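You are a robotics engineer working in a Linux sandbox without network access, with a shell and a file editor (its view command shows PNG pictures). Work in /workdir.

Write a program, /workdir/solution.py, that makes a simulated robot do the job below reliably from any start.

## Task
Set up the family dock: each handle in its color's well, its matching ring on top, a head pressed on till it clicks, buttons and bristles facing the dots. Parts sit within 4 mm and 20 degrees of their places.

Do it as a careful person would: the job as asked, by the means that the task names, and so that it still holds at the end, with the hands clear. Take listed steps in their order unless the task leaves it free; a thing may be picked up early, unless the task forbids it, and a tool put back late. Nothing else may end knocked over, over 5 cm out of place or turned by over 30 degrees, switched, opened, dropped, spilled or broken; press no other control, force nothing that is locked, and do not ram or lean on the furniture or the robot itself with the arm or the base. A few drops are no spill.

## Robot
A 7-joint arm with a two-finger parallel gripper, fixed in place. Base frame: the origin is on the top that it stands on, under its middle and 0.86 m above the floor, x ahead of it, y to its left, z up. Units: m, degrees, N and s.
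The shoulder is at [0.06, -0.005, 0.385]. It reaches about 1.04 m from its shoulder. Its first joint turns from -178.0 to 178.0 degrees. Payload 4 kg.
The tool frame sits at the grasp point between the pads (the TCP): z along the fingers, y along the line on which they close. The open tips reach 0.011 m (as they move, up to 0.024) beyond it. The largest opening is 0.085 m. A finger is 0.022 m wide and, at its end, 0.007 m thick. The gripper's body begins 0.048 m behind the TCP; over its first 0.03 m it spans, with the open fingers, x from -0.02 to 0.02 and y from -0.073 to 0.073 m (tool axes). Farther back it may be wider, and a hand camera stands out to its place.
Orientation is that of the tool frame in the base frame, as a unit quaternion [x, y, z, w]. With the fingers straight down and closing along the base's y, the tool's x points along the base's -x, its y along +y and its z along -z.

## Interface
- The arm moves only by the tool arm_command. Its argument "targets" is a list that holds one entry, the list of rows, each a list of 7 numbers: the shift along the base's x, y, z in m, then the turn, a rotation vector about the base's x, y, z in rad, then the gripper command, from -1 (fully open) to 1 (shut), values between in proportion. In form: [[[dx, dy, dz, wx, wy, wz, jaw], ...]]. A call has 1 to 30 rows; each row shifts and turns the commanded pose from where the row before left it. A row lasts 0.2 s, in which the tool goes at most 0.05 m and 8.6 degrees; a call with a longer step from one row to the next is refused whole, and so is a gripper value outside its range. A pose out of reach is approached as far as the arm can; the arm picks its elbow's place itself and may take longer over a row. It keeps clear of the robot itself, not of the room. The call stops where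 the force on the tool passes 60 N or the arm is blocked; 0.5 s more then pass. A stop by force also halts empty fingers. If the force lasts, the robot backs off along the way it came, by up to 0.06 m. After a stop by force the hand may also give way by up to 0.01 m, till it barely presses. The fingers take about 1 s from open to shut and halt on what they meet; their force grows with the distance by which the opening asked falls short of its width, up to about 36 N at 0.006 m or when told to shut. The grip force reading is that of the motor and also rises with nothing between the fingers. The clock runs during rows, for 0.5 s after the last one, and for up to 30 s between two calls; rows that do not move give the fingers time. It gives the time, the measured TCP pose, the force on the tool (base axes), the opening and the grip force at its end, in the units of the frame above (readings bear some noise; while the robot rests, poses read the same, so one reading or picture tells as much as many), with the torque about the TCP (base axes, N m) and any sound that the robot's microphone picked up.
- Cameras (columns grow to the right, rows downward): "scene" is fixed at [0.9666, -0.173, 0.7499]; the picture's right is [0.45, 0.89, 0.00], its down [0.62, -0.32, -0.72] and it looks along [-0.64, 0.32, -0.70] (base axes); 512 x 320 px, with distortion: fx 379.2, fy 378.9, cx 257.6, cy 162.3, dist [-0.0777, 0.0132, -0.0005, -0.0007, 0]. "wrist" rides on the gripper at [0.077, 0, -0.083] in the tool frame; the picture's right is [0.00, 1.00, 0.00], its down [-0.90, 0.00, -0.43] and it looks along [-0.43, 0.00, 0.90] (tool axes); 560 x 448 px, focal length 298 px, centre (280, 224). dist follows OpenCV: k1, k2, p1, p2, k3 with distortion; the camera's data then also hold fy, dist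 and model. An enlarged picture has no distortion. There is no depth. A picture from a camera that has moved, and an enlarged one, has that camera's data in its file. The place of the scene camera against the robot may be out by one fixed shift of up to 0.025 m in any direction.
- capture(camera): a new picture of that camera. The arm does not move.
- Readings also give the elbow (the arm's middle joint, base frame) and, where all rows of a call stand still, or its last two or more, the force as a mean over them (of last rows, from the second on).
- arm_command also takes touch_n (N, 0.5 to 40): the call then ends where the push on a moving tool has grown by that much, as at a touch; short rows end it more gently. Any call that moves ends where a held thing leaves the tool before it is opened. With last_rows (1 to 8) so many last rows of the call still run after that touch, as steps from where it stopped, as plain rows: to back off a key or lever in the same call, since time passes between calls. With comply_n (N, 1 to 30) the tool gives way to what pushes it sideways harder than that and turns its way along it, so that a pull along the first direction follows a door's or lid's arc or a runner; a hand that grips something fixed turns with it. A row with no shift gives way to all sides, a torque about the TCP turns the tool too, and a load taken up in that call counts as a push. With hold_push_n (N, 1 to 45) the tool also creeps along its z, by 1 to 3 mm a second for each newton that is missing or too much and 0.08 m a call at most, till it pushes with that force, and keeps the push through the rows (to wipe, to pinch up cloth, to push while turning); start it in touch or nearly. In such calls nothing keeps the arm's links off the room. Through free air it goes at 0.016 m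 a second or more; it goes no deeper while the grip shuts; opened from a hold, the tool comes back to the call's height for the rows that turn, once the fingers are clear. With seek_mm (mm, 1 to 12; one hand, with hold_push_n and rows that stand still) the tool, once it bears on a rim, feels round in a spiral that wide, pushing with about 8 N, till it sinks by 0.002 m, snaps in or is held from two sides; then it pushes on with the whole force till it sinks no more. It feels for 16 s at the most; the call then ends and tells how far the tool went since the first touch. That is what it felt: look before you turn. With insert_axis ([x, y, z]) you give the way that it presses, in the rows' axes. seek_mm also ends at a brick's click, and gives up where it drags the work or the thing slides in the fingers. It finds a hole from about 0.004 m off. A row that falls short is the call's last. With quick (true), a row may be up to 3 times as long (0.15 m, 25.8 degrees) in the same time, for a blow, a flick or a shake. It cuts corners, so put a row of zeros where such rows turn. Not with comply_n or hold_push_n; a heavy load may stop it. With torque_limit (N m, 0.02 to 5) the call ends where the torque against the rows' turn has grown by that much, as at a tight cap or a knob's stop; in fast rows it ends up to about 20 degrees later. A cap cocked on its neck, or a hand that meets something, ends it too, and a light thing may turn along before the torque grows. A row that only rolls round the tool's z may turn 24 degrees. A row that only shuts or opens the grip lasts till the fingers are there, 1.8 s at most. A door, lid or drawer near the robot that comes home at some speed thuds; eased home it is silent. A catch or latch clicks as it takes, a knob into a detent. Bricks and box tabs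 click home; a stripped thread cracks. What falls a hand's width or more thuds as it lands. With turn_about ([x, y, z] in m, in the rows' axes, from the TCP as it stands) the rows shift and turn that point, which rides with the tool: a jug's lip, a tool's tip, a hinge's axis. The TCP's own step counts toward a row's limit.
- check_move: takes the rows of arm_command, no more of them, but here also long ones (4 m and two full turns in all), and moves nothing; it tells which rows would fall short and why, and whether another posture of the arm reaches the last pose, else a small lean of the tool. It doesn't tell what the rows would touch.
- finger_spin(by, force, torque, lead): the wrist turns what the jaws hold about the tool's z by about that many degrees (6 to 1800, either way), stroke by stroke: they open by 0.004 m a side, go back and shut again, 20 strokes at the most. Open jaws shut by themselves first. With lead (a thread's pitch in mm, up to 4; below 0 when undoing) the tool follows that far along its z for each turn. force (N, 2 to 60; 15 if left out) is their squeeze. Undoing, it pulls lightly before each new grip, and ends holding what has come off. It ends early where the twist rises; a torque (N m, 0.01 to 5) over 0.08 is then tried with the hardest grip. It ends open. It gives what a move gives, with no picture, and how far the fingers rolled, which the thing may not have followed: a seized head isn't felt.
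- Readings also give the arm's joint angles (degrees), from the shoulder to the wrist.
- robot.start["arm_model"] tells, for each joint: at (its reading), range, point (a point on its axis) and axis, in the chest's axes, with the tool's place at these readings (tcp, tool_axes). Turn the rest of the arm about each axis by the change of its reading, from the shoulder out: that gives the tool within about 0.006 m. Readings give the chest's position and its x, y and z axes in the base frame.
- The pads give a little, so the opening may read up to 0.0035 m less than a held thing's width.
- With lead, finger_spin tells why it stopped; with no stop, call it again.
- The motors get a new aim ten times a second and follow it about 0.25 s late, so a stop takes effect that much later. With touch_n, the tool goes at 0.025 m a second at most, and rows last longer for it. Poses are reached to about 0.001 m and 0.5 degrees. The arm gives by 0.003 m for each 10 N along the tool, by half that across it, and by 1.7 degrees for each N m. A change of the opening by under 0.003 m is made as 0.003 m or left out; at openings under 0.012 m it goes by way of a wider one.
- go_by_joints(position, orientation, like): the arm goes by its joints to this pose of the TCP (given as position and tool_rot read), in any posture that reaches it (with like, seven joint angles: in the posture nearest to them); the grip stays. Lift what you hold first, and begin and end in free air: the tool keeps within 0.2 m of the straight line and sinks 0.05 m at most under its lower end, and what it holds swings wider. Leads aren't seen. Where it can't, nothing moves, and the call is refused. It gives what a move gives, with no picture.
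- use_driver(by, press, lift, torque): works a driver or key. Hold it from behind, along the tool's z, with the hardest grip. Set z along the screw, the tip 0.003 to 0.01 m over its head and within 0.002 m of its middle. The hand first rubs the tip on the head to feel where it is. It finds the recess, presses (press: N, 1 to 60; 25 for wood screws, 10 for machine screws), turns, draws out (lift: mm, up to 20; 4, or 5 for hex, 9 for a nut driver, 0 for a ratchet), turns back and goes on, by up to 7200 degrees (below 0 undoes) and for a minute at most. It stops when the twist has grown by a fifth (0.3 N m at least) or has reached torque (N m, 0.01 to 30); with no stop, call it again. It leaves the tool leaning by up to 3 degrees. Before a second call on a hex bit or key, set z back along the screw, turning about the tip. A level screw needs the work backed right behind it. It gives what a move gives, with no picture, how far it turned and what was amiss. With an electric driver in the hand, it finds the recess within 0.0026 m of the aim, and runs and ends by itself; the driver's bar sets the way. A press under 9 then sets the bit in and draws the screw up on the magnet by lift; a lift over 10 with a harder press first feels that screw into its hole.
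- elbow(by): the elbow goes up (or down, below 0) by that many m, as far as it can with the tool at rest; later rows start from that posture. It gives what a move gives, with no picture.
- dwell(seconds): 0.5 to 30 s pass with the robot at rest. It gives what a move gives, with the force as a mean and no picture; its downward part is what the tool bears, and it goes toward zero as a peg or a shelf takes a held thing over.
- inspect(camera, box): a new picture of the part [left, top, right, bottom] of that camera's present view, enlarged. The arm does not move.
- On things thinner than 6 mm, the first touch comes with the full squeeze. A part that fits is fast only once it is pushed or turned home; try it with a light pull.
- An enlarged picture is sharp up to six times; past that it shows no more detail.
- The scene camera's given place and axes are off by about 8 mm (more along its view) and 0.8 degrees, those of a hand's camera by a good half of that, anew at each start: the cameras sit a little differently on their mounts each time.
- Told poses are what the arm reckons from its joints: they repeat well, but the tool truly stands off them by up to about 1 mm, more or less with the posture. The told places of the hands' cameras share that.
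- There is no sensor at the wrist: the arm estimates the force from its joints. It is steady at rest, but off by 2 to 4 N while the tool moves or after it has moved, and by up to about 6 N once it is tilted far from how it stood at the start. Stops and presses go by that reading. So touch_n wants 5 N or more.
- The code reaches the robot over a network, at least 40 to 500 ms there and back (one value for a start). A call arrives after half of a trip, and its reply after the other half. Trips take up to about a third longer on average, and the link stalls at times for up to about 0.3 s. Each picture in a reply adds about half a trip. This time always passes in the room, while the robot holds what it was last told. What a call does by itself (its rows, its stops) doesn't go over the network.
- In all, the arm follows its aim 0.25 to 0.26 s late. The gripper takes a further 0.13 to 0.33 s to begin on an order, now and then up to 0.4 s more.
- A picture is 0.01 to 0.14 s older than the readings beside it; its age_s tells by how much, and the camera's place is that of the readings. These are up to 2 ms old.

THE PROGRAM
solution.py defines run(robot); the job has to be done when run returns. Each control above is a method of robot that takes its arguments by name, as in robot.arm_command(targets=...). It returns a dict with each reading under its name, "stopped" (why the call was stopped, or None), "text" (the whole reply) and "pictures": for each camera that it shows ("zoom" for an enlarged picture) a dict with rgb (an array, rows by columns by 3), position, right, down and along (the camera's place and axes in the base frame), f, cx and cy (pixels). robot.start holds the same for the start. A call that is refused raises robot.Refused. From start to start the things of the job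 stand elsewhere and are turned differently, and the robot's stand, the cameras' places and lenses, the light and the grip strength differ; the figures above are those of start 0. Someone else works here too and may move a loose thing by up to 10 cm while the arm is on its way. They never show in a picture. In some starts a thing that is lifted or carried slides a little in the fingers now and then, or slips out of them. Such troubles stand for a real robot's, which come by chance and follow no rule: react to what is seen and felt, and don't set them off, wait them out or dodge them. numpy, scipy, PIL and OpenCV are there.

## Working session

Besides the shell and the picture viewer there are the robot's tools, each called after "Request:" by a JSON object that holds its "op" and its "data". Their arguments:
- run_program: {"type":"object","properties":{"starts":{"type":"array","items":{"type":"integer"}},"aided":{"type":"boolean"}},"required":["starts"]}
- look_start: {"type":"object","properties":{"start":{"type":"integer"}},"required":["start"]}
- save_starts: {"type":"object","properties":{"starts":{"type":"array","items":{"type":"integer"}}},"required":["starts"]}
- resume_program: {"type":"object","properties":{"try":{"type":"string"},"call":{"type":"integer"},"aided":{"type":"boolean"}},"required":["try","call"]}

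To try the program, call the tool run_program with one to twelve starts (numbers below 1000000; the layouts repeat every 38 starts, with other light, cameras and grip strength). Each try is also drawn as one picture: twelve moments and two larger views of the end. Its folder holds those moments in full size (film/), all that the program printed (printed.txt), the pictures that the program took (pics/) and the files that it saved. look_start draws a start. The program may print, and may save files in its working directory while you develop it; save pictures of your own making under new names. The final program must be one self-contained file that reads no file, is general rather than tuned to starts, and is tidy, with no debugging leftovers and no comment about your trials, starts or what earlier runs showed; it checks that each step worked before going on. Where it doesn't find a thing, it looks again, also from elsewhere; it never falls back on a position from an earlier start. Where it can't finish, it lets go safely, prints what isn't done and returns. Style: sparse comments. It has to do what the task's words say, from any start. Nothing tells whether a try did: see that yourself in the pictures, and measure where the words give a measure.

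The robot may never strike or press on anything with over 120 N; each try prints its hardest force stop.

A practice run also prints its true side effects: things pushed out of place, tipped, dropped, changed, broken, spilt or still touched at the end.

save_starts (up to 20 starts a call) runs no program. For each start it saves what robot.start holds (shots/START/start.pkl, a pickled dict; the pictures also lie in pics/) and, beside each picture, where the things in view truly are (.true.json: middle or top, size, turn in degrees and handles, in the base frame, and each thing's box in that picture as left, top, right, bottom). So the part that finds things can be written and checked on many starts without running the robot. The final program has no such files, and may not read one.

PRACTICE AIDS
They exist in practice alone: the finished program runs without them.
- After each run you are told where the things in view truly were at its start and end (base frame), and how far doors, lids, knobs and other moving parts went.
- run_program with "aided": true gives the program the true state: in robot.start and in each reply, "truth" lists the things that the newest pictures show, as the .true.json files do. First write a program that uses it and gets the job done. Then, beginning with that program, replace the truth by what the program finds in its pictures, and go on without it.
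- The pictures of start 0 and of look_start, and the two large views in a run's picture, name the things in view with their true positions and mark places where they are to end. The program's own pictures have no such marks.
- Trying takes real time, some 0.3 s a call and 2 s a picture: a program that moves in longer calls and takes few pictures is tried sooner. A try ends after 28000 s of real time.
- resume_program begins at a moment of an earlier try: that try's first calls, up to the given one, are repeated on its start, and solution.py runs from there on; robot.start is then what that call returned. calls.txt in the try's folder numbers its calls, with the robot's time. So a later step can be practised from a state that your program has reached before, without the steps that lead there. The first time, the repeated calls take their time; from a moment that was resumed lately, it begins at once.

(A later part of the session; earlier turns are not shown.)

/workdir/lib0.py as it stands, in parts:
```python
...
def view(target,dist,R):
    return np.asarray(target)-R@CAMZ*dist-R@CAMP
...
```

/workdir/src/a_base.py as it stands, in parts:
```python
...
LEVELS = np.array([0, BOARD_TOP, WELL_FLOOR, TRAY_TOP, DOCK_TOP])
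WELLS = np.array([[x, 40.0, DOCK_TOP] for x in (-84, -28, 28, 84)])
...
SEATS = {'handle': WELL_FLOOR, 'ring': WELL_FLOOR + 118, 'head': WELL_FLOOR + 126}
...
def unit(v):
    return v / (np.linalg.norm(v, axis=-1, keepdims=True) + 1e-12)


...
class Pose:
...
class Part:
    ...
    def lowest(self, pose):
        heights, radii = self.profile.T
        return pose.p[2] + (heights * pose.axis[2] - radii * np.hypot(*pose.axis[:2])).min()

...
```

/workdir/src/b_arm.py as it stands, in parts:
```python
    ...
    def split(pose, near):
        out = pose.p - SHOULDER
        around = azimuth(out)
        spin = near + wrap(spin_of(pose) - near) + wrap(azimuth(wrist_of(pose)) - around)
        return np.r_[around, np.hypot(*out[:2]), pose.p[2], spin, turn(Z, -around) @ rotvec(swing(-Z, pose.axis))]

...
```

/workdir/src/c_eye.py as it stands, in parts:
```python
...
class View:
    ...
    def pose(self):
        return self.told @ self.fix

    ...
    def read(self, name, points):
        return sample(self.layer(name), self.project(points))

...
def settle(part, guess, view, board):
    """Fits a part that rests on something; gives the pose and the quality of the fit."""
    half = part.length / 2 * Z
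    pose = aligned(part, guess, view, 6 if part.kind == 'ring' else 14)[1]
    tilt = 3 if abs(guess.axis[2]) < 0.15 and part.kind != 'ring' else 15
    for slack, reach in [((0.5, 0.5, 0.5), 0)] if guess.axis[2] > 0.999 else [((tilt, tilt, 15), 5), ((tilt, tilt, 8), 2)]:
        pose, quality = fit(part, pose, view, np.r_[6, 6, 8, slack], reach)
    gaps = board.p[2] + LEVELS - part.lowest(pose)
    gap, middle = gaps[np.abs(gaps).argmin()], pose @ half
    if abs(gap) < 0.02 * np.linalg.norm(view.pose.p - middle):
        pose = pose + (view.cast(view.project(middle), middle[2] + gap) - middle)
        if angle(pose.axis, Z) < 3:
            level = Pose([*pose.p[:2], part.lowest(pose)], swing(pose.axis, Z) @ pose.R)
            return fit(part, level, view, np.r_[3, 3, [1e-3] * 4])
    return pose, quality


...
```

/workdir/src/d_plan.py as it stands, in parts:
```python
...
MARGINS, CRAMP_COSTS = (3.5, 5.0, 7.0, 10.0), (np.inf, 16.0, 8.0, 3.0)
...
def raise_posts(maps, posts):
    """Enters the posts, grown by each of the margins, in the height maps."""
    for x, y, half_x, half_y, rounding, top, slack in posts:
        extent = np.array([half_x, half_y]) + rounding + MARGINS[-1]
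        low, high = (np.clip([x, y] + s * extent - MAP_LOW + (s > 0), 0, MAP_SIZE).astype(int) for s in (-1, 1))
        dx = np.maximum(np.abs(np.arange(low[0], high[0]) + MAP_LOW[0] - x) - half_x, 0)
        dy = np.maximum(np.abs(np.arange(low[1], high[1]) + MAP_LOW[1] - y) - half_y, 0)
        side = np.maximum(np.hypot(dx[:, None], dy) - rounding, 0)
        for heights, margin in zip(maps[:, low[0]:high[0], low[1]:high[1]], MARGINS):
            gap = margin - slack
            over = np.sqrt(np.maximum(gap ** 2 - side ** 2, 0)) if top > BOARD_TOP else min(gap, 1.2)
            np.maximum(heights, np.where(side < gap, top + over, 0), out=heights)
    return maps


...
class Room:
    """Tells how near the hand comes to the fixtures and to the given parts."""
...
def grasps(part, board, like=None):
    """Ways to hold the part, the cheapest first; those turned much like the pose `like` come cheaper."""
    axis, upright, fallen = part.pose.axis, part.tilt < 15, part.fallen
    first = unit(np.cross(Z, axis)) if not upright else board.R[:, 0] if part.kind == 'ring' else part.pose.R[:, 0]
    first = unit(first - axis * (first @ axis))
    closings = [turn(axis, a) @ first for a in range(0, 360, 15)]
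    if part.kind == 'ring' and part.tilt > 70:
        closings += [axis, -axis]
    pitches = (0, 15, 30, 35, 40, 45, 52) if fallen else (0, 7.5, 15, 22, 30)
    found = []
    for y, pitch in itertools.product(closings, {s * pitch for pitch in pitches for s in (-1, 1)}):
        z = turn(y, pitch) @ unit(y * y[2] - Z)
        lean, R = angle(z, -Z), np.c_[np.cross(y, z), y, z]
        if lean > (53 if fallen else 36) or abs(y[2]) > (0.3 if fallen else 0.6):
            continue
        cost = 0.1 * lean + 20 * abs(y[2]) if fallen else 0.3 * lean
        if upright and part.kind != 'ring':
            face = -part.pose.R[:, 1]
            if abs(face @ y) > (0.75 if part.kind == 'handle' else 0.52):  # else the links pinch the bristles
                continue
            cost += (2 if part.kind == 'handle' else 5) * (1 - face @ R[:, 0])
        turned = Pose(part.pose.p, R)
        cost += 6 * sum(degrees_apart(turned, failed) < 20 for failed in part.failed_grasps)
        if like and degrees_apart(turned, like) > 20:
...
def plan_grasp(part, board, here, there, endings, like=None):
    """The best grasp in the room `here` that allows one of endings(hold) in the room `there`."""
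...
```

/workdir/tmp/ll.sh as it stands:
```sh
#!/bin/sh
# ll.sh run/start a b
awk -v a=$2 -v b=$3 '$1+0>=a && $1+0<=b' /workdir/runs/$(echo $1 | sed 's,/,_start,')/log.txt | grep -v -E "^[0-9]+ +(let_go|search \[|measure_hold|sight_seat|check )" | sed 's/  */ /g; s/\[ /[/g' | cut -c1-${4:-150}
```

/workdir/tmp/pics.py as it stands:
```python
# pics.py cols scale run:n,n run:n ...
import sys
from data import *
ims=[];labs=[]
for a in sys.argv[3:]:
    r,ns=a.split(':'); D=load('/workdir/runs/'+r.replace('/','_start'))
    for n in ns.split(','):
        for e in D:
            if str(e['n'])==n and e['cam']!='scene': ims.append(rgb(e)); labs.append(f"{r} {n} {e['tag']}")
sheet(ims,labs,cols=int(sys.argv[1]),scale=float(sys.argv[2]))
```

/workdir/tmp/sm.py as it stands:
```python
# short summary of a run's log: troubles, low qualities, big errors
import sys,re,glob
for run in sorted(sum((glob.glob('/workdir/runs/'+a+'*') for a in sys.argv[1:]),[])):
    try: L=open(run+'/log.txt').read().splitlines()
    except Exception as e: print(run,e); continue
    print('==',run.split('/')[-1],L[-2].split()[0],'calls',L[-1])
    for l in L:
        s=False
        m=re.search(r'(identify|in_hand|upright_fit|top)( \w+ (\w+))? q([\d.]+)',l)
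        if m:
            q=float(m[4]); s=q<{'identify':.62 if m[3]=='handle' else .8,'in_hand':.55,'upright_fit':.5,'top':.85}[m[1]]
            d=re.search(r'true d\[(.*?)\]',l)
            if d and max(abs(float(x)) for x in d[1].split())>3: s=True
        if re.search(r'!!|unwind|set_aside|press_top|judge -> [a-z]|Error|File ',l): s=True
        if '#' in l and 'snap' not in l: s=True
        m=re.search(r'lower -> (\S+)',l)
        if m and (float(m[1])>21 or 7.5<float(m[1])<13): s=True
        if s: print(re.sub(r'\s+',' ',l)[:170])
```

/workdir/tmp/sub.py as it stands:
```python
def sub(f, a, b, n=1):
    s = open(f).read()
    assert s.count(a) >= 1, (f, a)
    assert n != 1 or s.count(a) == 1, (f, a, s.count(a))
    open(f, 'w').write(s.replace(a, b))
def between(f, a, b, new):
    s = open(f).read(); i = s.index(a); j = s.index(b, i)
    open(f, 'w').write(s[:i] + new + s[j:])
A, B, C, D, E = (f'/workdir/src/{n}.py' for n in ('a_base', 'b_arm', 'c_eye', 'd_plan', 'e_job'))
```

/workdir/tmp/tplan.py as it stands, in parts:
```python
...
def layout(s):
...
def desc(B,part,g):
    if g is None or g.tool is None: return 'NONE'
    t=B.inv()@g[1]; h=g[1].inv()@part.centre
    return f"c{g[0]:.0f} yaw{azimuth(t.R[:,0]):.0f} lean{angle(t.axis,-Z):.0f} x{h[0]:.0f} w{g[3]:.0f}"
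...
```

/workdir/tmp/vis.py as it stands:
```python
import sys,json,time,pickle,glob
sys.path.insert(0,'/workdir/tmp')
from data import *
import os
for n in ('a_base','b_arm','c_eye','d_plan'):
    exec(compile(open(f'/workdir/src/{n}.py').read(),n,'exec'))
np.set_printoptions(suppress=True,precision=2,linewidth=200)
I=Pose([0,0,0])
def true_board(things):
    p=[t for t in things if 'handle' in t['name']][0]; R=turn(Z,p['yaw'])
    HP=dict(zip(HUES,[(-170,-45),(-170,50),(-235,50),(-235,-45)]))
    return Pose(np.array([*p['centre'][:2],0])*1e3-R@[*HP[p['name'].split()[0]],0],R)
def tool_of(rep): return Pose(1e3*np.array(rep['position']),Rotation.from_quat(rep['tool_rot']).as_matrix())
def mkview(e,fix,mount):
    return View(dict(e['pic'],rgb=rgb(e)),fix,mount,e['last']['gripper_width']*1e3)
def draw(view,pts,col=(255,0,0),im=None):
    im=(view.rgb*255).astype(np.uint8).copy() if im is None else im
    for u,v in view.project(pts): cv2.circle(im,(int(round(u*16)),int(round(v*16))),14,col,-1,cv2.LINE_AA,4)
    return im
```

Request:
{"op": "run_program", "data": {"starts": [12,1,4,8,33,29], "aided": true}}

```text
start 12: the program ran to its end; ended at 611 s after 407 calls; force stops 0; side effects: none; picture: runs/016_start12/film.png
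truly, at the start (base frame, m): pink brush handle middle [0.148, 0.361, 0.084], turned 45.0 degrees; pink marker ring middle [0.245, 0.384, 0.016], turned 61.0 degrees; blue brush handle middle [0.081, 0.428, 0.084], turned 45.0 degrees; blue marker ring middle [0.408, 0.525, 0.004], turned -1.0 degrees; green brush handle middle [0.035, 0.382, 0.084], turned 45.0 degrees; green marker ring middle [0.366, 0.486, 0.01], turned 56.0 degrees; purple brush handle middle [0.103, 0.315, 0.084], turned 45.0 degrees; purple marker ring middle [0.466, 0.593, 0.012], turned -133.0 degrees; new brush head middle [0.405, 0.585, 0.05], turned 45.0 degrees; new brush head middle [0.451, 0.631, 0.05], turned 45.0 degrees; new brush head middle [0.303, 0.687, 0.05], turned 45.0 degrees; new brush head middle [0.349, 0.733, 0.05], turned 45.0 degrees; battery charger plug middle [-0.21, 0.676, 0.192], turned 45.0 degrees; brush washer plug middle [-0.167, 0.719, 0.192], turned 45.0 degrees; charger switch middle [-0.074, 0.512, 0.027], turned to -0.0 degrees (shut 0.0, open 50.0); nail lamp timer key middle [-0.202, 0.361, 0.086], slid to -0.0 (shut 0.0, open 0.003)
truly, at the end (base frame, m): pink brush handle middle [0.15, 0.482, 0.094], turned 42.0 degrees; pink marker ring middle [0.15, 0.482, 0.144], turned -28.0 degrees; blue brush handle middle [0.19, 0.521, 0.094], turned 44.0 degrees; blue marker ring middle [0.189, 0.522, 0.144], turned -142.0 degrees; green brush handle middle [0.228, 0.561, 0.094], turned 44.0 degrees; green marker ring middle [0.228, 0.562, 0.144], turned 148.0 degrees; purple brush handle middle [0.268, 0.6, 0.094], turned 50.0 degrees; purple marker ring middle [0.269, 0.6, 0.144], turned 112.0 degrees; new brush head middle [0.23, 0.56, 0.186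], turned 44.0 degrees; new brush head middle [0.191, 0.52, 0.186], turned 38.0 degrees; new brush head middle [0.27, 0.599, 0.186], turned 52.0 degrees; new brush head middle [0.151, 0.481, 0.186], turned 38.0 degrees; family dock middle [0.214, 0.536, 0.028], turned 45.0 degrees; toothbrush parts board middle [0.237, 0.513, 0.015], turned 45.0 degrees; shaker start key middle [0.088, 0.598, 0.035], slid to -0.0 (shut 0.0, open 0.003); shaker cradle middle [0.069, 0.641, 0.049], turned to -0.0 degrees (shut 0.0, open 8.0)
truly, parts that move: charger switch turns from 0 (shut) to 50 (open) degrees: -0 at the start, -0 to -0 on the way, -0 at the end; nail lamp timer key slides from 0 (shut) to 3 (open) mm: -0 at the start, -0 to -0 on the way, -0 at the end; shaker start key slides from 0 (shut) to 3 (open) mm: -0 at the start, -0 to -0 on the way, -0 at the end; shaker cradle turns from 0 (shut) to 8 (open) degrees: -0 at the start, -0 to -0 on the way, -0 at the end; brush washer key slides from 0 (shut) to 3 (open) mm: -0 at the start, -0 to -0 on the way, -0 at the end
Trouble: the hand cannot get at the green ring
Trouble: the hand cannot get at the green ring
Trouble: the green ring does not sit right in the fingers
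Trouble: the hand cannot get at the white head
The dock is set up.

start 1: the program ran to its end; ended at 533 s after 381 calls; force stops 0; side effects: none; picture: runs/016_start1/film.png
truly, at the start (base frame, m): pink brush handle middle [0.078, 0.361, 0.084], turned 45.0 degrees; pink marker ring middle [0.223, 0.42, 0.011], turned -92.0 degrees; blue brush handle middle [0.011, 0.428, 0.084], turned 45.0 degrees; blue marker ring middle [0.31, 0.646, 0.016], turned -112.0 degrees; green brush handle middle [-0.035, 0.382, 0.084], turned 45.0 degrees; green marker ring middle [0.246, 0.54, 0.016], turned 167.0 degrees; purple brush handle middle [0.032, 0.315, 0.084], turned 45.0 degrees; purple marker ring middle [0.146, 0.629, 0.016], turned 118.0 degrees; new brush head middle [0.334, 0.585, 0.05], turned 45.0 degrees; new brush head middle [0.38, 0.631, 0.05], turned 45.0 degrees; new brush head middle [0.232, 0.687, 0.05], turned 45.0 degrees; new brush head middle [0.278, 0.733, 0.05], turned 45.0 degrees; family dock middle [0.143, 0.536, 0.028], turned 45.0 degrees; toothbrush parts board middle [0.166, 0.513, 0.015], turned 45.0 degrees
truly, at the end (base frame, m): pink brush handle middle [0.078, 0.481, 0.094], turned 46.0 degrees; pink marker ring middle [0.079, 0.482, 0.144], turned -129.0 degrees; blue brush handle middle [0.118, 0.521, 0.094], turned 51.0 degrees; blue marker ring middle [0.117, 0.521, 0.144], turned 103.0 degrees; green brush handle middle [0.157, 0.561, 0.094], turned 46.0 degrees; green marker ring middle [0.157, 0.561, 0.144], turned -153.0 degrees; purple brush handle middle [0.198, 0.6, 0.094], turned 47.0 degrees; purple marker ring middle [0.198, 0.601, 0.144], turned 179.0 degrees; new brush head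 middle [0.119, 0.52, 0.186], turned 53.0 degrees; new brush head middle [0.08, 0.481, 0.186], turned 53.0 degrees; new brush head middle [0.199, 0.599, 0.186], turned 53.0 degrees; new brush head middle [0.158, 0.56, 0.186], turned 45.0 degrees; family dock middle [0.143, 0.536, 0.028], turned 45.0 degrees; toothbrush parts board middle [0.166, 0.513, 0.015], turned 45.0 degrees; shaker start key middle [0.018, 0.598, 0.035], slid to -0.0 (shut 0.0, open 0.003); shaker cradle middle [-0.002, 0.641, 0.049], turned to -0.0 degrees (shut 0.0, open 8.0)
truly, parts that move: shaker start key slides from 0 (shut) to 3 (open) mm: -0 at the start, -0 to -0 on the way, -0 at the end; shaker cradle turns from 0 (shut) to 8 (open) degrees: -0 at the start, -0 to -0 on the way, -0 at the end; brush washer key slides from 0 (shut) to 3 (open) mm: -0 at the start, -0 to -0 on the way, -0 at the end; nail lamp timer key slides from 0 (shut) to 3 (open) mm: -0 at the start, -0 to -0 on the way, -0 at the end
Trouble: the green handle does not sit right in the fingers
The dock is set up.

start 4: the program ran to its end; ended at 432 s after 326 calls; force stops 0; side effects: none; picture: runs/016_start4/film.png
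truly, at the start (base frame, m): pink brush handle middle [0.36, 0.15, 0.084], turned 0.0 degrees; pink marker ring middle [0.678, 0.184, 0.016], turned -113.0 degrees; blue brush handle middle [0.36, 0.245, 0.084], turned 0.0 degrees; blue marker ring middle [0.454, 0.075, 0.004], turned -116.0 degrees; green brush handle middle [0.295, 0.245, 0.084], turned 0.0 degrees; green marker ring middle [0.812, 0.09, 0.004], turned -124.0 degrees; purple brush handle middle [0.295, 0.15, 0.084], turned 0.0 degrees; purple marker ring middle [0.316, 0.071, 0.004], turned -7.0 degrees; new brush head middle [0.7, 0.127, 0.05], turned 0.0 degrees; new brush head middle [0.765, 0.127, 0.05], turned 0.0 degrees; new brush head middle [0.7, 0.271, 0.05], turned 0.0 degrees; new brush head middle [0.765, 0.271, 0.05], turned 0.0 degrees; nail lamp timer key middle [0.112, 0.398, 0.086], slid to -0.0 (shut 0.0, open 0.003); battery charger plug middle [0.33, 0.626, 0.192], turned 0.0 degrees; brush washer plug middle [0.39, 0.626, 0.192], turned 0.0 degrees; nail lamp middle [0.14, 0.383, 0.042], turned 0.0 degrees
truly, at the end (base frame, m): pink brush handle middle [0.446, 0.236, 0.094], turned 2.0 degrees; pink marker ring middle [0.447, 0.236, 0.144], turned -110.0 degrees; blue brush handle middle [0.502, 0.236, 0.094], turned 8.0 degrees; blue marker ring middle [0.503, 0.236, 0.144], turned 117.0 degrees; green brush handle middle [0.559, 0.235, 0.094], turned 2.0 degrees; green marker ring middle [0.559, 0.236, 0.144], turned -154.0 degrees; purple brush handle middle [0.614, 0.236, 0.094], turned 7.0 degrees; purple marker ring middle [0.615, 0.236, 0.144], turned 47.0 degrees; new brush head middle [0.503, 0.234, 0.186], turned 7.0 degrees; new brush head middle [0.447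, 0.234, 0.186], turned 6.0 degrees; new brush head middle [0.614, 0.234, 0.186], turned 8.0 degrees; new brush head middle [0.559, 0.234, 0.186], turned 0.0 degrees; family dock middle [0.53, 0.228, 0.028], turned 0.0 degrees; toothbrush parts board middle [0.53, 0.195, 0.015], turned 0.0 degrees; brush washer key middle [0.67, 0.36, 0.038], slid to -0.0 (shut 0.0, open 0.003); shaker start key middle [0.485, 0.36, 0.035], slid to -0.0 (shut 0.0, open 0.003)
truly, parts that move: nail lamp timer key slides from 0 (shut) to 3 (open) mm: -0 at the start, -0 to -0 on the way, -0 at the end; shaker start key slides from 0 (shut) to 3 (open) mm: -0 at the start, -0 to -0 on the way, -0 at the end; shaker cradle turns from 0 (shut) to 8 (open) degrees: -0 at the start, -0 to -0 on the way, -0 at the end; brush washer key slides from 0 (shut) to 3 (open) mm: -0 at the start, -0 to -0 on the way, -0 at the end
Trouble: the hand cannot get at the blue ring
The dock is set up.

start 8: the program ran to its end; ended at 679 s after 395 calls; force stops 0; side effects: none; picture: runs/016_start8/film.png
truly, at the start (base frame, m): pink brush handle middle [0.31, 0.2, 0.084], turned 0.0 degrees; pink marker ring middle [0.457, 0.217, 0.016], turned -149.0 degrees; blue brush handle middle [0.31, 0.295, 0.084], turned 0.0 degrees; blue marker ring middle [0.322, 0.34, 0.016], turned -61.0 degrees; green brush handle middle [0.245, 0.295, 0.084], turned 0.0 degrees; green marker ring middle [0.478, 0.358, 0.004], turned 19.0 degrees; purple brush handle middle [0.245, 0.2, 0.084], turned 0.0 degrees; purple marker ring middle [0.359, 0.217, 0.016], turned 60.0 degrees; new brush head middle [0.65, 0.177, 0.05], turned 0.0 degrees; new brush head middle [0.715, 0.177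, 0.05], turned 0.0 degrees; new brush head middle [0.65, 0.321, 0.05], turned 0.0 degrees; new brush head middle [0.715, 0.321, 0.05], turned 0.0 degrees; family dock middle [0.48, 0.278, 0.028], turned 0.0 degrees; toothbrush parts board middle [0.48, 0.245, 0.015], turned 0.0 degrees; shaker start key middle [0.435, 0.41, 0.035], slid to -0.0 (shut 0.0, open 0.003); shaker cradle middle [0.452, 0.455, 0.049], turned to -0.0 degrees (shut 0.0, open 8.0)
truly, at the end (base frame, m): pink brush handle middle [0.397, 0.286, 0.094], turned 0.0 degrees; pink marker ring middle [0.398, 0.286, 0.144], turned -109.0 degrees; blue brush handle middle [0.453, 0.286, 0.094], turned 1.0 degrees; blue marker ring middle [0.453, 0.287, 0.144], turned 152.0 degrees; green brush handle middle [0.508, 0.285, 0.094], turned 4.0 degrees; green marker ring middle [0.509, 0.286, 0.144], turned -114.0 degrees; purple brush handle middle [0.564, 0.286, 0.094], turned 1.0 degrees; purple marker ring middle [0.359, 0.217, 0.016], turned 60.0 degrees; new brush head middle [0.397, 0.284, 0.186], turned 8.0 degrees; new brush head middle [0.715, 0.177, 0.05], turned 0.0 degrees; new brush head middle [0.509, 0.284, 0.186], turned 8.0 degrees; new brush head middle [0.453, 0.284, 0.186], turned -2.0 degrees; family dock middle [0.48, 0.278, 0.028], turned 0.0 degrees; toothbrush parts board middle [0.48, 0.245, 0.015], turned 0.0 degrees; shaker cradle middle [0.452, 0.455, 0.049], turned to -0.0 degrees (shut 0.0, open 8.0); brush washer key middle [0.62, 0.41, 0.038], slid to -0.0 (shut 0.0, open 0.003)
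truly, parts that move: shaker start key slides from 0 (shut) to 3 (open) mm: -0 at the start, -0 to -0 on the way, -0 at the end; shaker cradle turns from 0 (shut) to 8 (open) degrees: -0 at the start, -0 to -0 on the way, -0 at the end; brush washer key slides from 0 (shut) to 3 (open) mm: -0 at the start, -0 to -0 on the way, -0 at the end; charger switch turns from 0 (shut) to 50 (open) degrees: -0 at the start, -0 to -0 on the way, -0 at the end; nail lamp timer key slides from 0 (shut) to 3 (open) mm: -0 at the start, -0 to -0 on the way, -0 at the end
Trouble: the hand cannot get at the purple ring
Trouble: the hand cannot get at the purple ring
Trouble: the hand cannot get at the purple ring
Trouble: the hand cannot get at the purple ring
Trouble: the hand cannot get at the purple ring
Trouble: the hand cannot get at the purple ring
Trouble: the hand cannot get at the purple ring
Trouble: the hand cannot get at the purple ring
Trouble: the hand cannot get at the purple ring
Trouble: the hand cannot get at the purple ring
Trouble: the hand cannot get at the purple ring
Trouble: the hand cannot get at the purple ring
Trouble: the hand cannot get at the purple ring
Trouble: the hand cannot get at the purple ring
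Not done: the purple ring is not in its seat; the white head is not in its seat

start 33: the program ran to its end; ended at 507 s after 365 calls; force stops 0; side effects: none; picture: runs/016_start33/film.png
truly, at the start (base frame, m): pink brush handle middle [0.2, -0.26, 0.084], turned -90.0 degrees; pink marker ring middle [0.155, -0.506, 0.016], turned -16.0 degrees; blue brush handle middle [0.295, -0.26, 0.084], turned -90.0 degrees; blue marker ring middle [0.085, -0.233, 0.004], turned 59.0 degrees; green brush handle middle [0.295, -0.195, 0.084], turned -90.0 degrees; green marker ring middle [0.121, -0.324, 0.004], turned -108.0 degrees; purple brush handle middle [0.2, -0.195, 0.084], turned -90.0 degrees; purple marker ring middle [0.358, -0.464, 0.004], turned -159.0 degrees; new brush head middle [0.177, -0.6, 0.05], turned -90.0 degrees; new brush head middle [0.177, -0.665, 0.05], turned -90.0 degrees; new brush head middle [0.321, -0.6, 0.05], turned -90.0 degrees; new brush head middle [0.321, -0.665, 0.05], turned -90.0 degrees; toothbrush parts board middle [0.245, -0.43, 0.015], turned -90.0 degrees; family dock middle [0.278, -0.43, 0.028], turned -90.0 degrees
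truly, at the end (base frame, m): pink brush handle middle [0.285, -0.346, 0.094], turned -86.0 degrees; pink marker ring middle [0.285, -0.346, 0.144], turned 26.0 degrees; blue brush handle middle [0.285, -0.402, 0.094], turned -84.0 degrees; blue marker ring middle [0.286, -0.402, 0.144], turned 18.0 degrees; green brush handle middle [0.285, -0.458, 0.094], turned -89.0 degrees; green marker ring middle [0.285, -0.458, 0.144], turned -64.0 degrees; purple brush handle middle [0.286, -0.514, 0.094], turned -90.0 degrees; purple marker ring middle [0.286, -0.514, 0.144], turned 68.0 degrees; new brush head middle [0.283, -0.402, 0.186], turned -82.0 degrees; new brush head middle [0.284, -0.346, 0.186], turned -83.0 degrees; new brush head middle [0.284, -0.514, 0.186], turned -84.0 degrees; new brush head middle [0.283, -0.458, 0.186], turned -83.0 degrees; family dock middle [0.278, -0.43, 0.028], turned -90.0 degrees; toothbrush parts board middle [0.245, -0.43, 0.015], turned -90.0 degrees; shaker start key middle [0.41, -0.385, 0.035], slid to -0.0 (shut 0.0, open 0.003); shaker cradle middle [0.455, -0.402, 0.049], turned to -0.0 degrees (shut 0.0, open 8.0)
truly, parts that move: shaker start key slides from 0 (shut) to 3 (open) mm: -0 at the start, -0 to -0 on the way, -0 at the end; shaker cradle turns from 0 (shut) to 8 (open) degrees: -0 at the start, -0 to -0 on the way, -0 at the end; brush washer key slides from 0 (shut) to 3 (open) mm: -0 at the start, -0 to -0 on the way, -0 at the end; charger switch turns from 0 (shut) to 50 (open) degrees: -0 at the start, -0 to -0 on the way, -0 at the end
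Trouble: the pink ring does not sit right in the fingers
Trouble: the green ring is no longer where it was
The dock is set up.

start 29: the program ran to its end; ended at 538 s after 361 calls; force stops 0; side effects: none; picture: runs/016_start29/film.png
truly, at the start (base frame, m): pink brush handle middle [0.26, 0.2, 0.084], turned 0.0 degrees; pink marker ring middle [0.488, 0.179, 0.016], turned -15.0 degrees; blue brush handle middle [0.26, 0.295, 0.084], turned 0.0 degrees; blue marker ring middle [0.707, 0.191, 0.011], turned -147.0 degrees; green brush handle middle [0.195, 0.295, 0.084], turned 0.0 degrees; green marker ring middle [0.396, 0.372, 0.004], turned -139.0 degrees; purple brush handle middle [0.195, 0.2, 0.084], turned 0.0 degrees; purple marker ring middle [0.47, 0.133, 0.004], turned -90.0 degrees; new brush head middle [0.6, 0.177, 0.05], turned 0.0 degrees; new brush head middle [0.665, 0.177, 0.05], turned 0.0 degrees; new brush head middle [0.6, 0.321, 0.05], turned 0.0 degrees; new brush head middle [0.665, 0.321, 0.05], turned 0.0 degrees
truly, at the end (base frame, m): pink brush handle middle [0.347, 0.286, 0.094], turned 4.0 degrees; pink marker ring middle [0.347, 0.286, 0.144], turned 139.0 degrees; blue brush handle middle [0.402, 0.285, 0.094], turned 4.0 degrees; blue marker ring middle [0.402, 0.286, 0.144], turned -78.0 degrees; green brush handle middle [0.458, 0.286, 0.094], turned 3.0 degrees; green marker ring middle [0.459, 0.286, 0.144], turned 70.0 degrees; purple brush handle middle [0.514, 0.286, 0.094], turned 2.0 degrees; purple marker ring middle [0.515, 0.286, 0.144], turned -46.0 degrees; new brush head middle [0.402, 0.284, 0.186], turned 7.0 degrees; new brush head middle [0.347, 0.284, 0.186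], turned 7.0 degrees; new brush head middle [0.514, 0.284, 0.186], turned 5.0 degrees; new brush head middle [0.459, 0.284, 0.186], turned 5.0 degrees; family dock middle [0.43, 0.278, 0.028], turned 0.0 degrees; toothbrush parts board middle [0.43, 0.245, 0.015], turned 0.0 degrees; brush washer key middle [0.57, 0.41, 0.038], slid to -0.0 (shut 0.0, open 0.003); shaker start key middle [0.385, 0.41, 0.035], slid to -0.0 (shut 0.0, open 0.003)
truly, parts that move: shaker start key slides from 0 (shut) to 3 (open) mm: -0 at the start, -0 to -0 on the way, -0 at the end; shaker cradle turns from 0 (shut) to 8 (open) degrees: -0 at the start, -0 to -0 on the way, -0 at the end; brush washer key slides from 0 (shut) to 3 (open) mm: -0 at the start, -0 to -0 on the way, -0 at the end; charger switch turns from 0 (shut) to 50 (open) degrees: -0 at the start, -0 to -0 on the way, -0 at the end; flosser switch turns from 0 (shut) to 50 (open) degrees: -0 at the start, -0 to -0 on the way, -0 at the end
The dock is set up.
```

```bash
cd /workdir; python3 tmp/sm.py 016_start12 016_start1/ 016_start4 016_start33 016_start29 | cut -c1-150; python3 tmp/sm.py 016_start8 | head -24 | cut -c1-150
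```

```text
/workdir/runs/016_start1/calls.txt [Errno 20] Not a directory: '/workdir/runs/016_start1/calls.txt/log.txt'
/workdir/runs/016_start1/film [Errno 2] No such file or directory: '/workdir/runs/016_start1/film/log.txt'
/workdir/runs/016_start1/film.png [Errno 20] Not a directory: '/workdir/runs/016_start1/film.png/log.txt'
/workdir/runs/016_start1/log.pkl [Errno 20] Not a directory: '/workdir/runs/016_start1/log.pkl/log.txt'
/workdir/runs/016_start1/log.txt [Errno 20] Not a directory: '/workdir/runs/016_start1/log.txt/log.txt'
/workdir/runs/016_start1/pics [Errno 2] No such file or directory: '/workdir/runs/016_start1/pics/log.txt'
/workdir/runs/016_start1/printed.txt [Errno 20] Not a directory: '/workdir/runs/016_start1/printed.txt/log.txt'
/workdir/runs/016_start1/solution.py [Errno 20] Not a directory: '/workdir/runs/016_start1/solution.py/log.txt'
== 016_start12 407 calls cpu 47
28 identify pink ring q0.78 c[-85. -97.1 16. ] t0 y-0 | true d[-0.5 0.3 -0.9] t0 y16
30 identify green ring q0.72 c[ 74.8 -112.3 -3.6] t88 y11 | true d[-2.6 1.8 12.7] t90 y11
35 identify white head q0.23 c[ 119.6 -107.9 49.5] t0 y0 | true d[50.3 39.5 -0.4] t0 y-0
144 set_aside green ring
144 !! Trouble the hand cannot get at the green ring
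149 identify green ring q0.74 c[ 74.2 -110.4 4.2] t89 y11 | true d[-2.3 -0.1 4.9] t90 y11
149 set_aside purple ring
190 set_aside green ring
190 !! Trouble the hand cannot get at the green ring
195 set_aside green ring
220 !! Trouble the green ring does not sit right in the fingers
232 identify white head q0.15 c[ 162.9 -175.4 37.5] t0 y0 | true d[ 6.7 107.2 11.6] t0 y-0
234 identify white head q0.68 c[-57.2 58.5 27.8] t78 y14 | true d[227.1 17.5 21.4] t0 y-0
235 identify white head q0.49 c[234. -66.3 49.5] t0 y0 | true d[ 0.6 -2. -0.4] t0 y-0
237 identify white head q0.36 c[-27.4 65.6 34.7] t83 y-79 | true d[197.4 10.4 14.5] t0 y-0
273 lower -> 26.9 side [0.4 0.4] F[-0.2 -0.4 2.1] w15.3
303 lower -> 25.4 side [0.5 0.4] F[-1.1 -0.3 -0.5] w15.3
330 lower -> 24.0 side [-0. 0.7] F[-0.7 -0.4 -0.8] w15.3
342 set_aside white head
342 !! Trouble the hand cannot get at the white head
361 lower -> 25.2 side [0.5 0.3] F[ 0.3 0.3 -0.6] w15.3
395 judge -> does not show its face
401 judge -> does not show its face
== 016_start29 361 calls cpu 34
28 identify blue ring q0.84 c[266.3 -54.1 23.5] t56 y94 | true d[ 10.4 -1.6 -13.3] t50 y-147
31 identify white head q1.00 c[235. -66.2 49.5] t0 y0 | true d[-0.4 -3.3 -0.2] t0 y-0
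32 identify white head q1.00 c[234.9 77.8 49.5] t0 y-0 | true d[ 0.5 -3.2 -0.2] t0 y-0
34 set_aside green ring
129 judge -> does not show its face
152 set_aside blue ring
237 lower -> 26.8 side [1.4 0.1] F[ 0.6 -0.4 1.4] w15.1
264 lower -> 26.0 side [1. 0.7] F[-0.5 1. 2. ] w15.1
291 lower -> 24.9 side [0.3 0.8] F[ 0.3 -0.2 -2.5] w15.1
317 lower -> 23.6 side [0.6 0.7] F[-0.8 1.2 -1.2] w15.1
337 upright_fit blue handle q0.84 d[-0.5 3.5 2.6] c[-28.7 42.4 96.6] t1 y-0 | true d[ 0.7 -2.5 -3.3] t0 y4
346 judge -> does not show its face
358 judge -> does not show its face
== 016_start33 365 calls cpu 37
27 identify pink ring q0.78 c[ 76.1 -90.4 16. ] t0 y0 | true d[-0.4 -0.1 -0.9] t0 y74
112 judge -> does not show its face
122 !! Trouble the pink ring does not sit right in the fingers
131 identify pink ring q0.00 none
135 identify purple ring q0.20 c[89.1 65.2 16. ] t0 y0 | true d[-54.7 47.7 -12.9] t0 y-69
137 identify white head q1.00 c[234.5 -65.8 49.5] t0 y-0 | true d[ 0.1 -3.2 -0.4] t0 y-0
139 identify white head q0.66 c[ 31.2 -75.5 69.9] t39 y-51 | true d[138.4 6.8 -20.8] t0 y-0
140 identify white head q0.13 c[ -93.4 -147.9 37.5] t0 y-0 | true d[263.1 79.2 11.6] t0 y-0
145 identify purple ring q1.00 c[ 33.5 113.6 6.4] t13 y3 | true d[ 0.9 -0.7 -3.4] t0 y-69
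167 identify green ring q0.55 c[-106.3 -124.4 4. ] t0 y0 | true d[-0.5 0.3 -0.9] t180 y-18
167 !! Trouble the green ring is no longer where it was
242 lower -> 25.9 side [-0.2 -1.2] F[-1.8 -1. -1.7] w15.2
269 lower -> 27.0 side [-0.3 -1.2] F[-0.7 0.4 1.9] w15.2
297 lower -> 24.4 side [ 0.2 -0.7] F[-1.3 -1. -0.9] w15.2
350 judge -> does not show its face
356 judge -> does not show its face
== 016_start4 326 calls cpu 34
29 identify blue ring q0.75 c[ -77.6 -121. -4.2] t15 y121 | true d[1.7 0.3 8.2] t0 y-116
126 set_aside blue ring
126 !! Trouble the hand cannot get at the blue ring
199 lower -> 27.5 side [1.2 0.5] F[-0.7 -0.4 2. ] w15.1
227 lower -> 26.9 side [0.7 0.1] F[-0.6 -0.3 2.9] w15.7
254 lower -> 23.7 side [0.9 0.4] F[ 0.8 -0.3 -0.2] w15.1
280 lower -> 24.8 side [1.2 0.5] F[-0.1 -1. 0.4] w15.1
311 judge -> does not show its face
323 judge -> does not show its face
== 016_start8 395 calls cpu 95
24 identify pink handle q0.15 c[-16.3 -28. 84. ] t0 y0 | true d[-153.5 -17.3 -0.1] t0 y0
36 identify white head q0.33 c[-98. 4.5 81.5] t0 y-0 | true d[268.1 71.4 -31.6] t0 y0
167 !! Trouble the hand cannot get at the purple ring
177 !! Trouble the hand cannot get at the purple ring
187 !! Trouble the hand cannot get at the purple ring
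197 !! Trouble the hand cannot get at the purple ring
207 !! Trouble the hand cannot get at the purple ring
217 !! Trouble the hand cannot get at the purple ring
223 set_aside purple ring
223 !! Trouble the hand cannot get at the purple ring
232 !! Trouble the hand cannot get at the purple ring
242 !! Trouble the hand cannot get at the purple ring
252 !! Trouble the hand cannot get at the purple ring
258 set_aside purple ring
258 !! Trouble the hand cannot get at the purple ring
267 !! Trouble the hand cannot get at the purple ring
277 !! Trouble the hand cannot get at the purple ring
287 !! Trouble the hand cannot get at the purple ring
307 lower -> 25.6 side [0.9 0.3] F[-0.1 1. 2.3] w14.9
356 lower -> 25.7 side [0.5 0.8] F[ 0.9 -0.3 -0.3] w14.9
389 judge -> does not show its face
```

```bash
cd /workdir && sed -i "s#glob.glob('/workdir/runs/'+a+'\*')#glob.glob('/workdir/runs/'+a+('' if 'start' in a else '*'))#; s/float(m\[1\])>21 or 7.5<float(m\[1\])<13/float(m[1])>29 or 15.5<float(m[1])<21/" tmp/sm.py; tmp/ll.sh 016/8 24 36 120 | grep ring; tmp/ll.sh 016/8 150 180 130; echo; tmp/ll.sh 016/12 195 222 140; echo; tmp/ll.sh 016/12 340 348; echo; tmp/ll.sh 016/33 116 124; python3 tmp/sm.py 016_start1 | cut -c1-150
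```

```text
29 identify pink ring q0.95 c[-22.7 -28.3 16. ] t0 y0 | true d[-0.1 0.1 -0.1] t0 y-149
30 identify blue ring q0.85 c[-157.5 94.6 16. ] t0 y0 | true d[-0.4 0.1 -0.1] t0 y-61
31 identify green ring q0.89 c[-1.6 112.6 4. ] t0 y-0 | true d[-0.2 0.2 -0.1] t0 y19
32 identify purple ring q0.98 c[-120.6 -28.3 16. ] t0 y-0 | true d[-0.2 0. -0.1] t0 y60
150 lower -> 1.5 side [0.5 0.6] F[-0.1 1.9 1.6] w31.7
151 grip -> 0 w20.9
155 in_hand green ring q0.93 d[0.4 0.4 -0. ] a0.4/1 c[28.1 39.8 216.3] t0 y-134 | true d[-0.1 0.1 -0.4] t0 y-112
156 track_dock [-0.2 -0.1]
156 top q1.00 c[28.7 40.5 94. ] t0 y0 | true d[0.6 0.6 -0.1] t0 y4
159 lower -> 13.8 side [1. -0.1] F[-1.1 1.6 0.3] w20.9
160 grip -> 32.0 w31.7
163 upright_fit green ring q0.86 d[1.4 0.9 -0.1] c[29.4 40.8 143.9] t0 y-0 | true d[-0.1 0.2 0.1] t0 y-113
163 judge -> None
163 install purple ring 3
167 identify purple ring q0.99 c[-121. -27.5 16. ] t0 y-0 | true d[0.3 -0.5 -0.1] t0 y60
167 !! Trouble the hand cannot get at the purple ring
173 identify purple ring q0.98 c[-120.8 -28.1 16. ] t0 y0 | true d[0.1 0.2 -0.1] t0 y60
173 install purple ring 3
177 identify purple ring q0.98 c[-121. -27.3 16. ] t0 y-0 | true d[0.3 -0.7 -0.1] t0 y60
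177 !! Trouble the hand cannot get at the purple ring

195 identify green ring q0.96 c[72.5 -110.7 11.3] t88 y12 | true d[-0.6 0.2 -2.2] t90 y11
195 set_aside green ring
199 identify green ring q0.89 c[71.1 -109.7 11.2] t90 y11 | true d[0.8 -0.7 -2.1] t90 y11
199 approach -> cost 31 yaw 103 lean 17 open 32.0 at [-0. -0. 21.2] q[39. 53. -30. 97. 53. 29. 47.]
201 lower -> 0.1 side [-0.1 0.3] F[-0.4 -0.1 0.1] w32.1
202 grip -> 0 w21.6
203 set_down
207 in_hand green ring q1.00 d[-0.8 -0.8 1. ] a0.2/2 c[60.2 -158.3 55.6] t44 y-162 | true d[-0.4 0.5 -0.4] t44 y-145
209 lower -> -0.2 side [-0.1 0.3] F[-1.2 1.1 1.7] w21.6
210 grip -> 32.0 w32.3
213 identify green ring q0.98 c[61.6 -160.6 4. ] t0 y-0 | true d[-0.3 -0. -0.9] t0 y-133
213 install green ring 2
217 identify green ring q0.95 c[60.8 -159.9 4. ] t0 y-0 | true d[0.4 -0.8 -0.9] t0 y-133
217 approach -> cost 2 yaw 120 lean 0 open 32.0 at [0. 0. 22.5] q[29. 63. -47. 82. 51. 57. 92.]
219 lower -> -0.1 side [-0.8 -0.2] F[-0.1 -0.3 1.3] w32.3
220 grip -> 0 w0.0
220 !! Trouble the green ring does not sit right in the fingers
221 grip -> 0 w0.0
222 grip -> 32.0 w32.1

342 upright_fit white head q1.00 d[0.9 -0.6 0.8] c[-27.7 39.1 186.3] t0 y-0 | true d[0.2 -1.5 -1.2] t0 y-7
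342 facing -8
342 judge -> None
342 set_aside white head
342 !! Trouble the hand cannot get at the white head
347 identify white head q1.00 c[234.3 78.1 49.5] t0 y-0 | true d[0.6 -2. -0.4] t0 y-0
347 shows_tufts True
347 facing None
347 install white head 0

119 identify pink ring q0.98 c[75.7 -89.9 16. ] t0 y-0 | true d[-0.2 -0.4 -0.9] t0 y74
119 approach -> cost 2 yaw 120 lean 0 open 32.0 at [0. 0. 22.5] q[-102. 56. -41. 91. 45. 50. 75.]
121 lower -> -0.6 side [0.2 0.1] F[-0.8 0.1 0.3] w31.9
122 grip -> 0 w0.0
122 !! Trouble the pink ring does not sit right in the fingers
123 grip -> 0 w0.0
124 grip -> 32.0 w31.9
== 016_start1 381 calls cpu 30
32 identify white head q0.06 c[191.2 -55.1 20.4] t89 y114 | true d[-21.2 -12.7 29.8] t0 y-0
36 set_aside purple ring
98 !! Trouble the green handle does not sit right in the fingers
119 in_hand purple handle q0.49 d[-0.8 -0.4 1.1] a0.4/0 c[ 83.8 40.2 159.7] t0 y-0 | true d[0.2 1. 1.5] t1 y-0
145 set_aside pink ring
369 judge -> does not show its face
375 judge -> does not show its face
```

```bash
cd /workdir/tmp && python3 pics.py 3 0.8 016/12:30,149,235 016/4:29 016/33:167,145 016/29:28 016/8:155,164
```

```text
(no output)
```

View /workdir/tmp/m1.png

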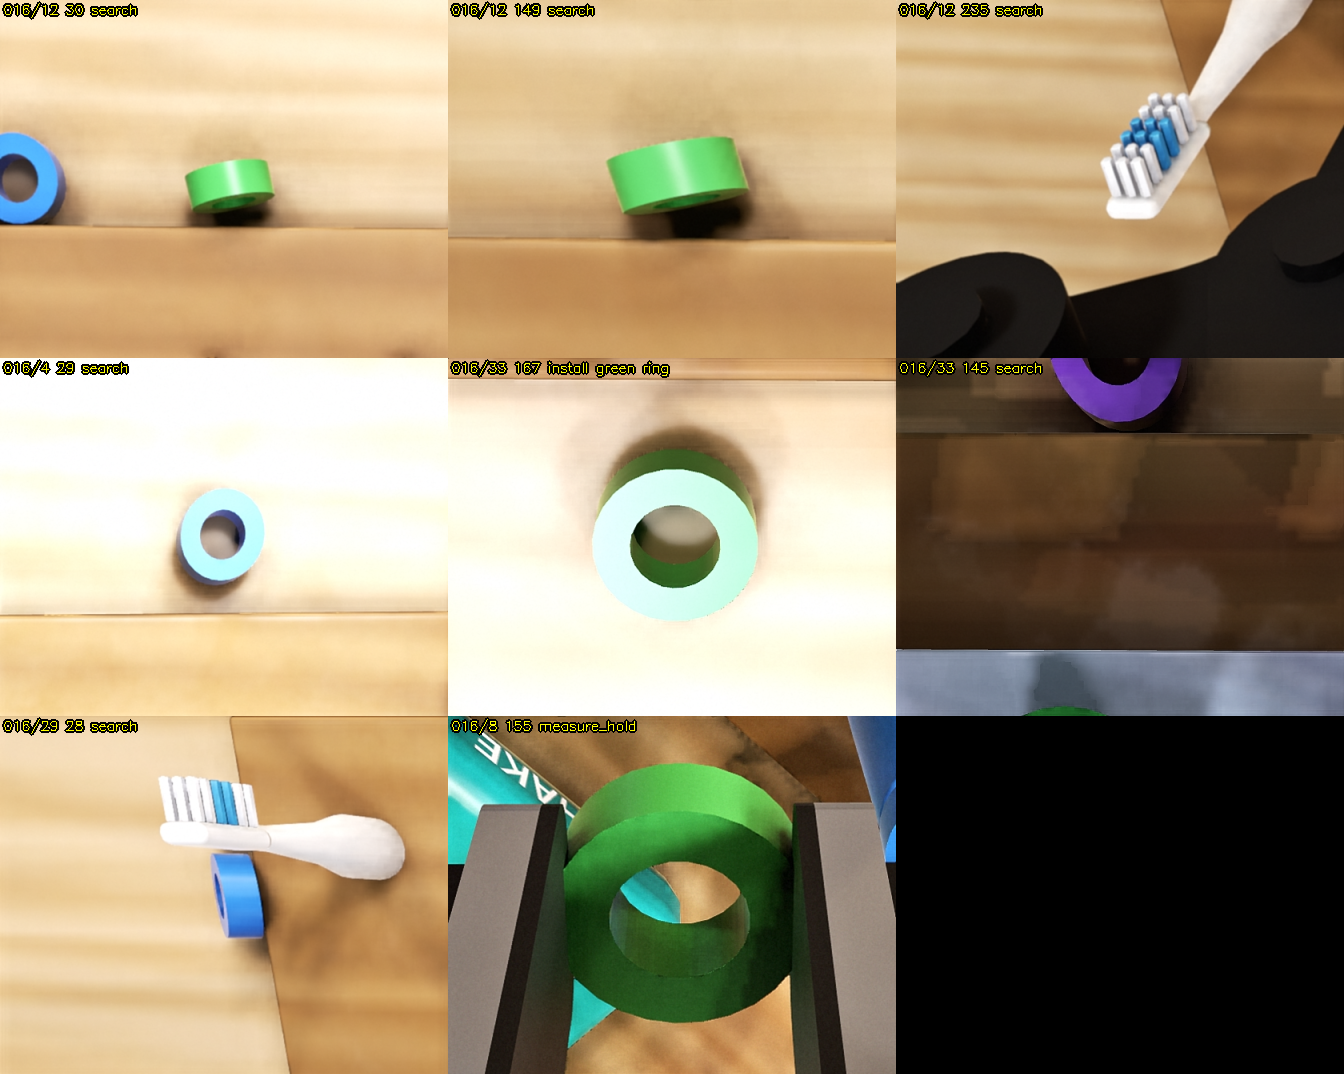

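```bash
cd /workdir/tmp && cat > tp6.py <<'E'
exec(open('/workdir/tmp/tplan.py').read().split("if __name__")[0])
B,parts=layout(8)
seat=lambda p,i: B@Pose([*WELLS[i][:2],SEATS[p.kind]])
spots=B@np.array([[60,-160,0.],[0,-160,0]])
p=parts[-1]; early=[copy.copy(q) for q in parts[:-1]]
for i,q in enumerate(parts[:4]): q.pose=seat(q,i)
for xy in [(-120.6,-28.3),(-120.8,-28.1),(-121,-27.5),(-121.5,-27),(-120,-27),(-122,-28),(-122,-30)]:
    p.pose=B@Pose([*xy,12])
    r=Room(B,parts[:8]); r2=Room(B,parts[:3]+parts[4:8]); r0=Room(B,early)
    print(xy,'direct',desc(B,p,plan_grasp(p,B,r,r2,partial(seatings,p,seat(p,3)))),'| late',desc(B,p,plan_grasp(p,B,r,r,partial(puttings,p,spots,B))),'| early',desc(B,p,plan_grasp(p,B,r0,r0,partial(puttings,p,spots,B))))
E
python3 tp6.py; sed -n '/^MARGINS/p' ../src/d_plan.py
```

```text
(-120.6, -28.3) direct c25 yaw180 lean0 x0 w22 | late c26 yaw180 lean0 x0 w22 | early c38 yaw-0 lean15 x3 w22
(-120.8, -28.1) direct c25 yaw180 lean0 x0 w22 | late c26 yaw180 lean0 x0 w22 | early c38 yaw-0 lean15 x3 w22
(-121, -27.5) direct NONE | late NONE | early NONE
(-121.5, -27) direct NONE | late NONE | early NONE
(-120, -27) direct NONE | late NONE | early NONE
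(-122, -28) direct c25 yaw180 lean0 x0 w22 | late c26 yaw180 lean0 x0 w22 | early c38 yaw-0 lean15 x3 w22
(-122, -30) direct c25 yaw180 lean0 x0 w22 | late c26 yaw180 lean0 x0 w22 | early c38 yaw-0 lean15 x3 w22
MARGINS, CRAMP_COSTS = (3.5, 5.0, 7.0, 10.0), (np.inf, 16.0, 8.0, 3.0)
```

```bash
cd /workdir && python3 - <<'EOF'
exec(open('tmp/sub.py').read())
sub(D, "MARGINS, CRAMP_COSTS = (3.5, 5.0, 7.0, 10.0), (np.inf, 16.0, 8.0, 3.0)", "MARGINS, CRAMP_COSTS = (2.3, 3.5, 5.0, 7.0, 10.0), (np.inf, 32.0, 16.0, 8.0, 3.0)")
sub(D, "gap = margin - slack\n", "gap = max(margin - slack, 0.3)\n")
sub(D, """        closings += [axis, -axis]
""", """        closings += [axis, -axis]
    if part.kind == 'ring' and upright:
        closings += [unit(y + cant * Z) for y in closings for cant in (-0.09, 0.09)]
""")
sub(D, "cost = 0.1 * lean + 20 * abs(y[2]) if fallen else 0.3 * lean", "cost = 0.1 * lean + 20 * abs(y[2]) if fallen else 0.3 * lean + 5 * (0.01 < abs(y @ axis) < 0.9)")
sub(C, """    gaps = board.p[2] + LEVELS - part.lowest(pose)
    gap, middle = gaps[np.abs(gaps).argmin()], pose @ half
    if abs(gap) < 0.02 * np.linalg.norm(view.pose.p - middle):
""", """    gaps = board.p[2] + LEVELS - part.lowest(pose)
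    gap, middle = gaps[np.abs(gaps).argmin()], pose @ half
    if abs(gap) < 0.02 * np.linalg.norm(view.pose.p - middle) or 0 < gaps[0] < 25:
""")
EOF
cd tmp; time python3 tp6.py
```

```text
(-120.6, -28.3) direct c25 yaw180 lean0 x0 w22 | late c26 yaw180 lean0 x0 w22 | early c38 yaw-0 lean15 x3 w22
(-120.8, -28.1) direct c25 yaw180 lean0 x0 w22 | late c26 yaw180 lean0 x0 w22 | early c38 yaw-0 lean15 x3 w22
(-121, -27.5) direct c37 yaw-0 lean5 x0 w22 | late c36 yaw-0 lean5 x0 w22 | early c52 yaw-0 lean15 x0 w22
(-121.5, -27) direct c41 yaw180 lean0 x0 w22 | late c42 yaw180 lean0 x0 w22 | early c52 yaw-0 lean15 x0 w22
(-120, -27) direct c41 yaw180 lean0 x0 w22 | late c42 yaw180 lean0 x0 w22 | early c52 yaw-15 lean15 x0 w22
(-122, -28) direct c25 yaw180 lean0 x0 w22 | late c26 yaw180 lean0 x0 w22 | early c38 yaw-0 lean15 x3 w22
(-122, -30) direct c25 yaw180 lean0 x0 w22 | late c26 yaw180 lean0 x0 w22 | early c38 yaw-0 lean15 x3 w22
real	0m51.629s
user	0m51.681s
sys	0m0.104s
```

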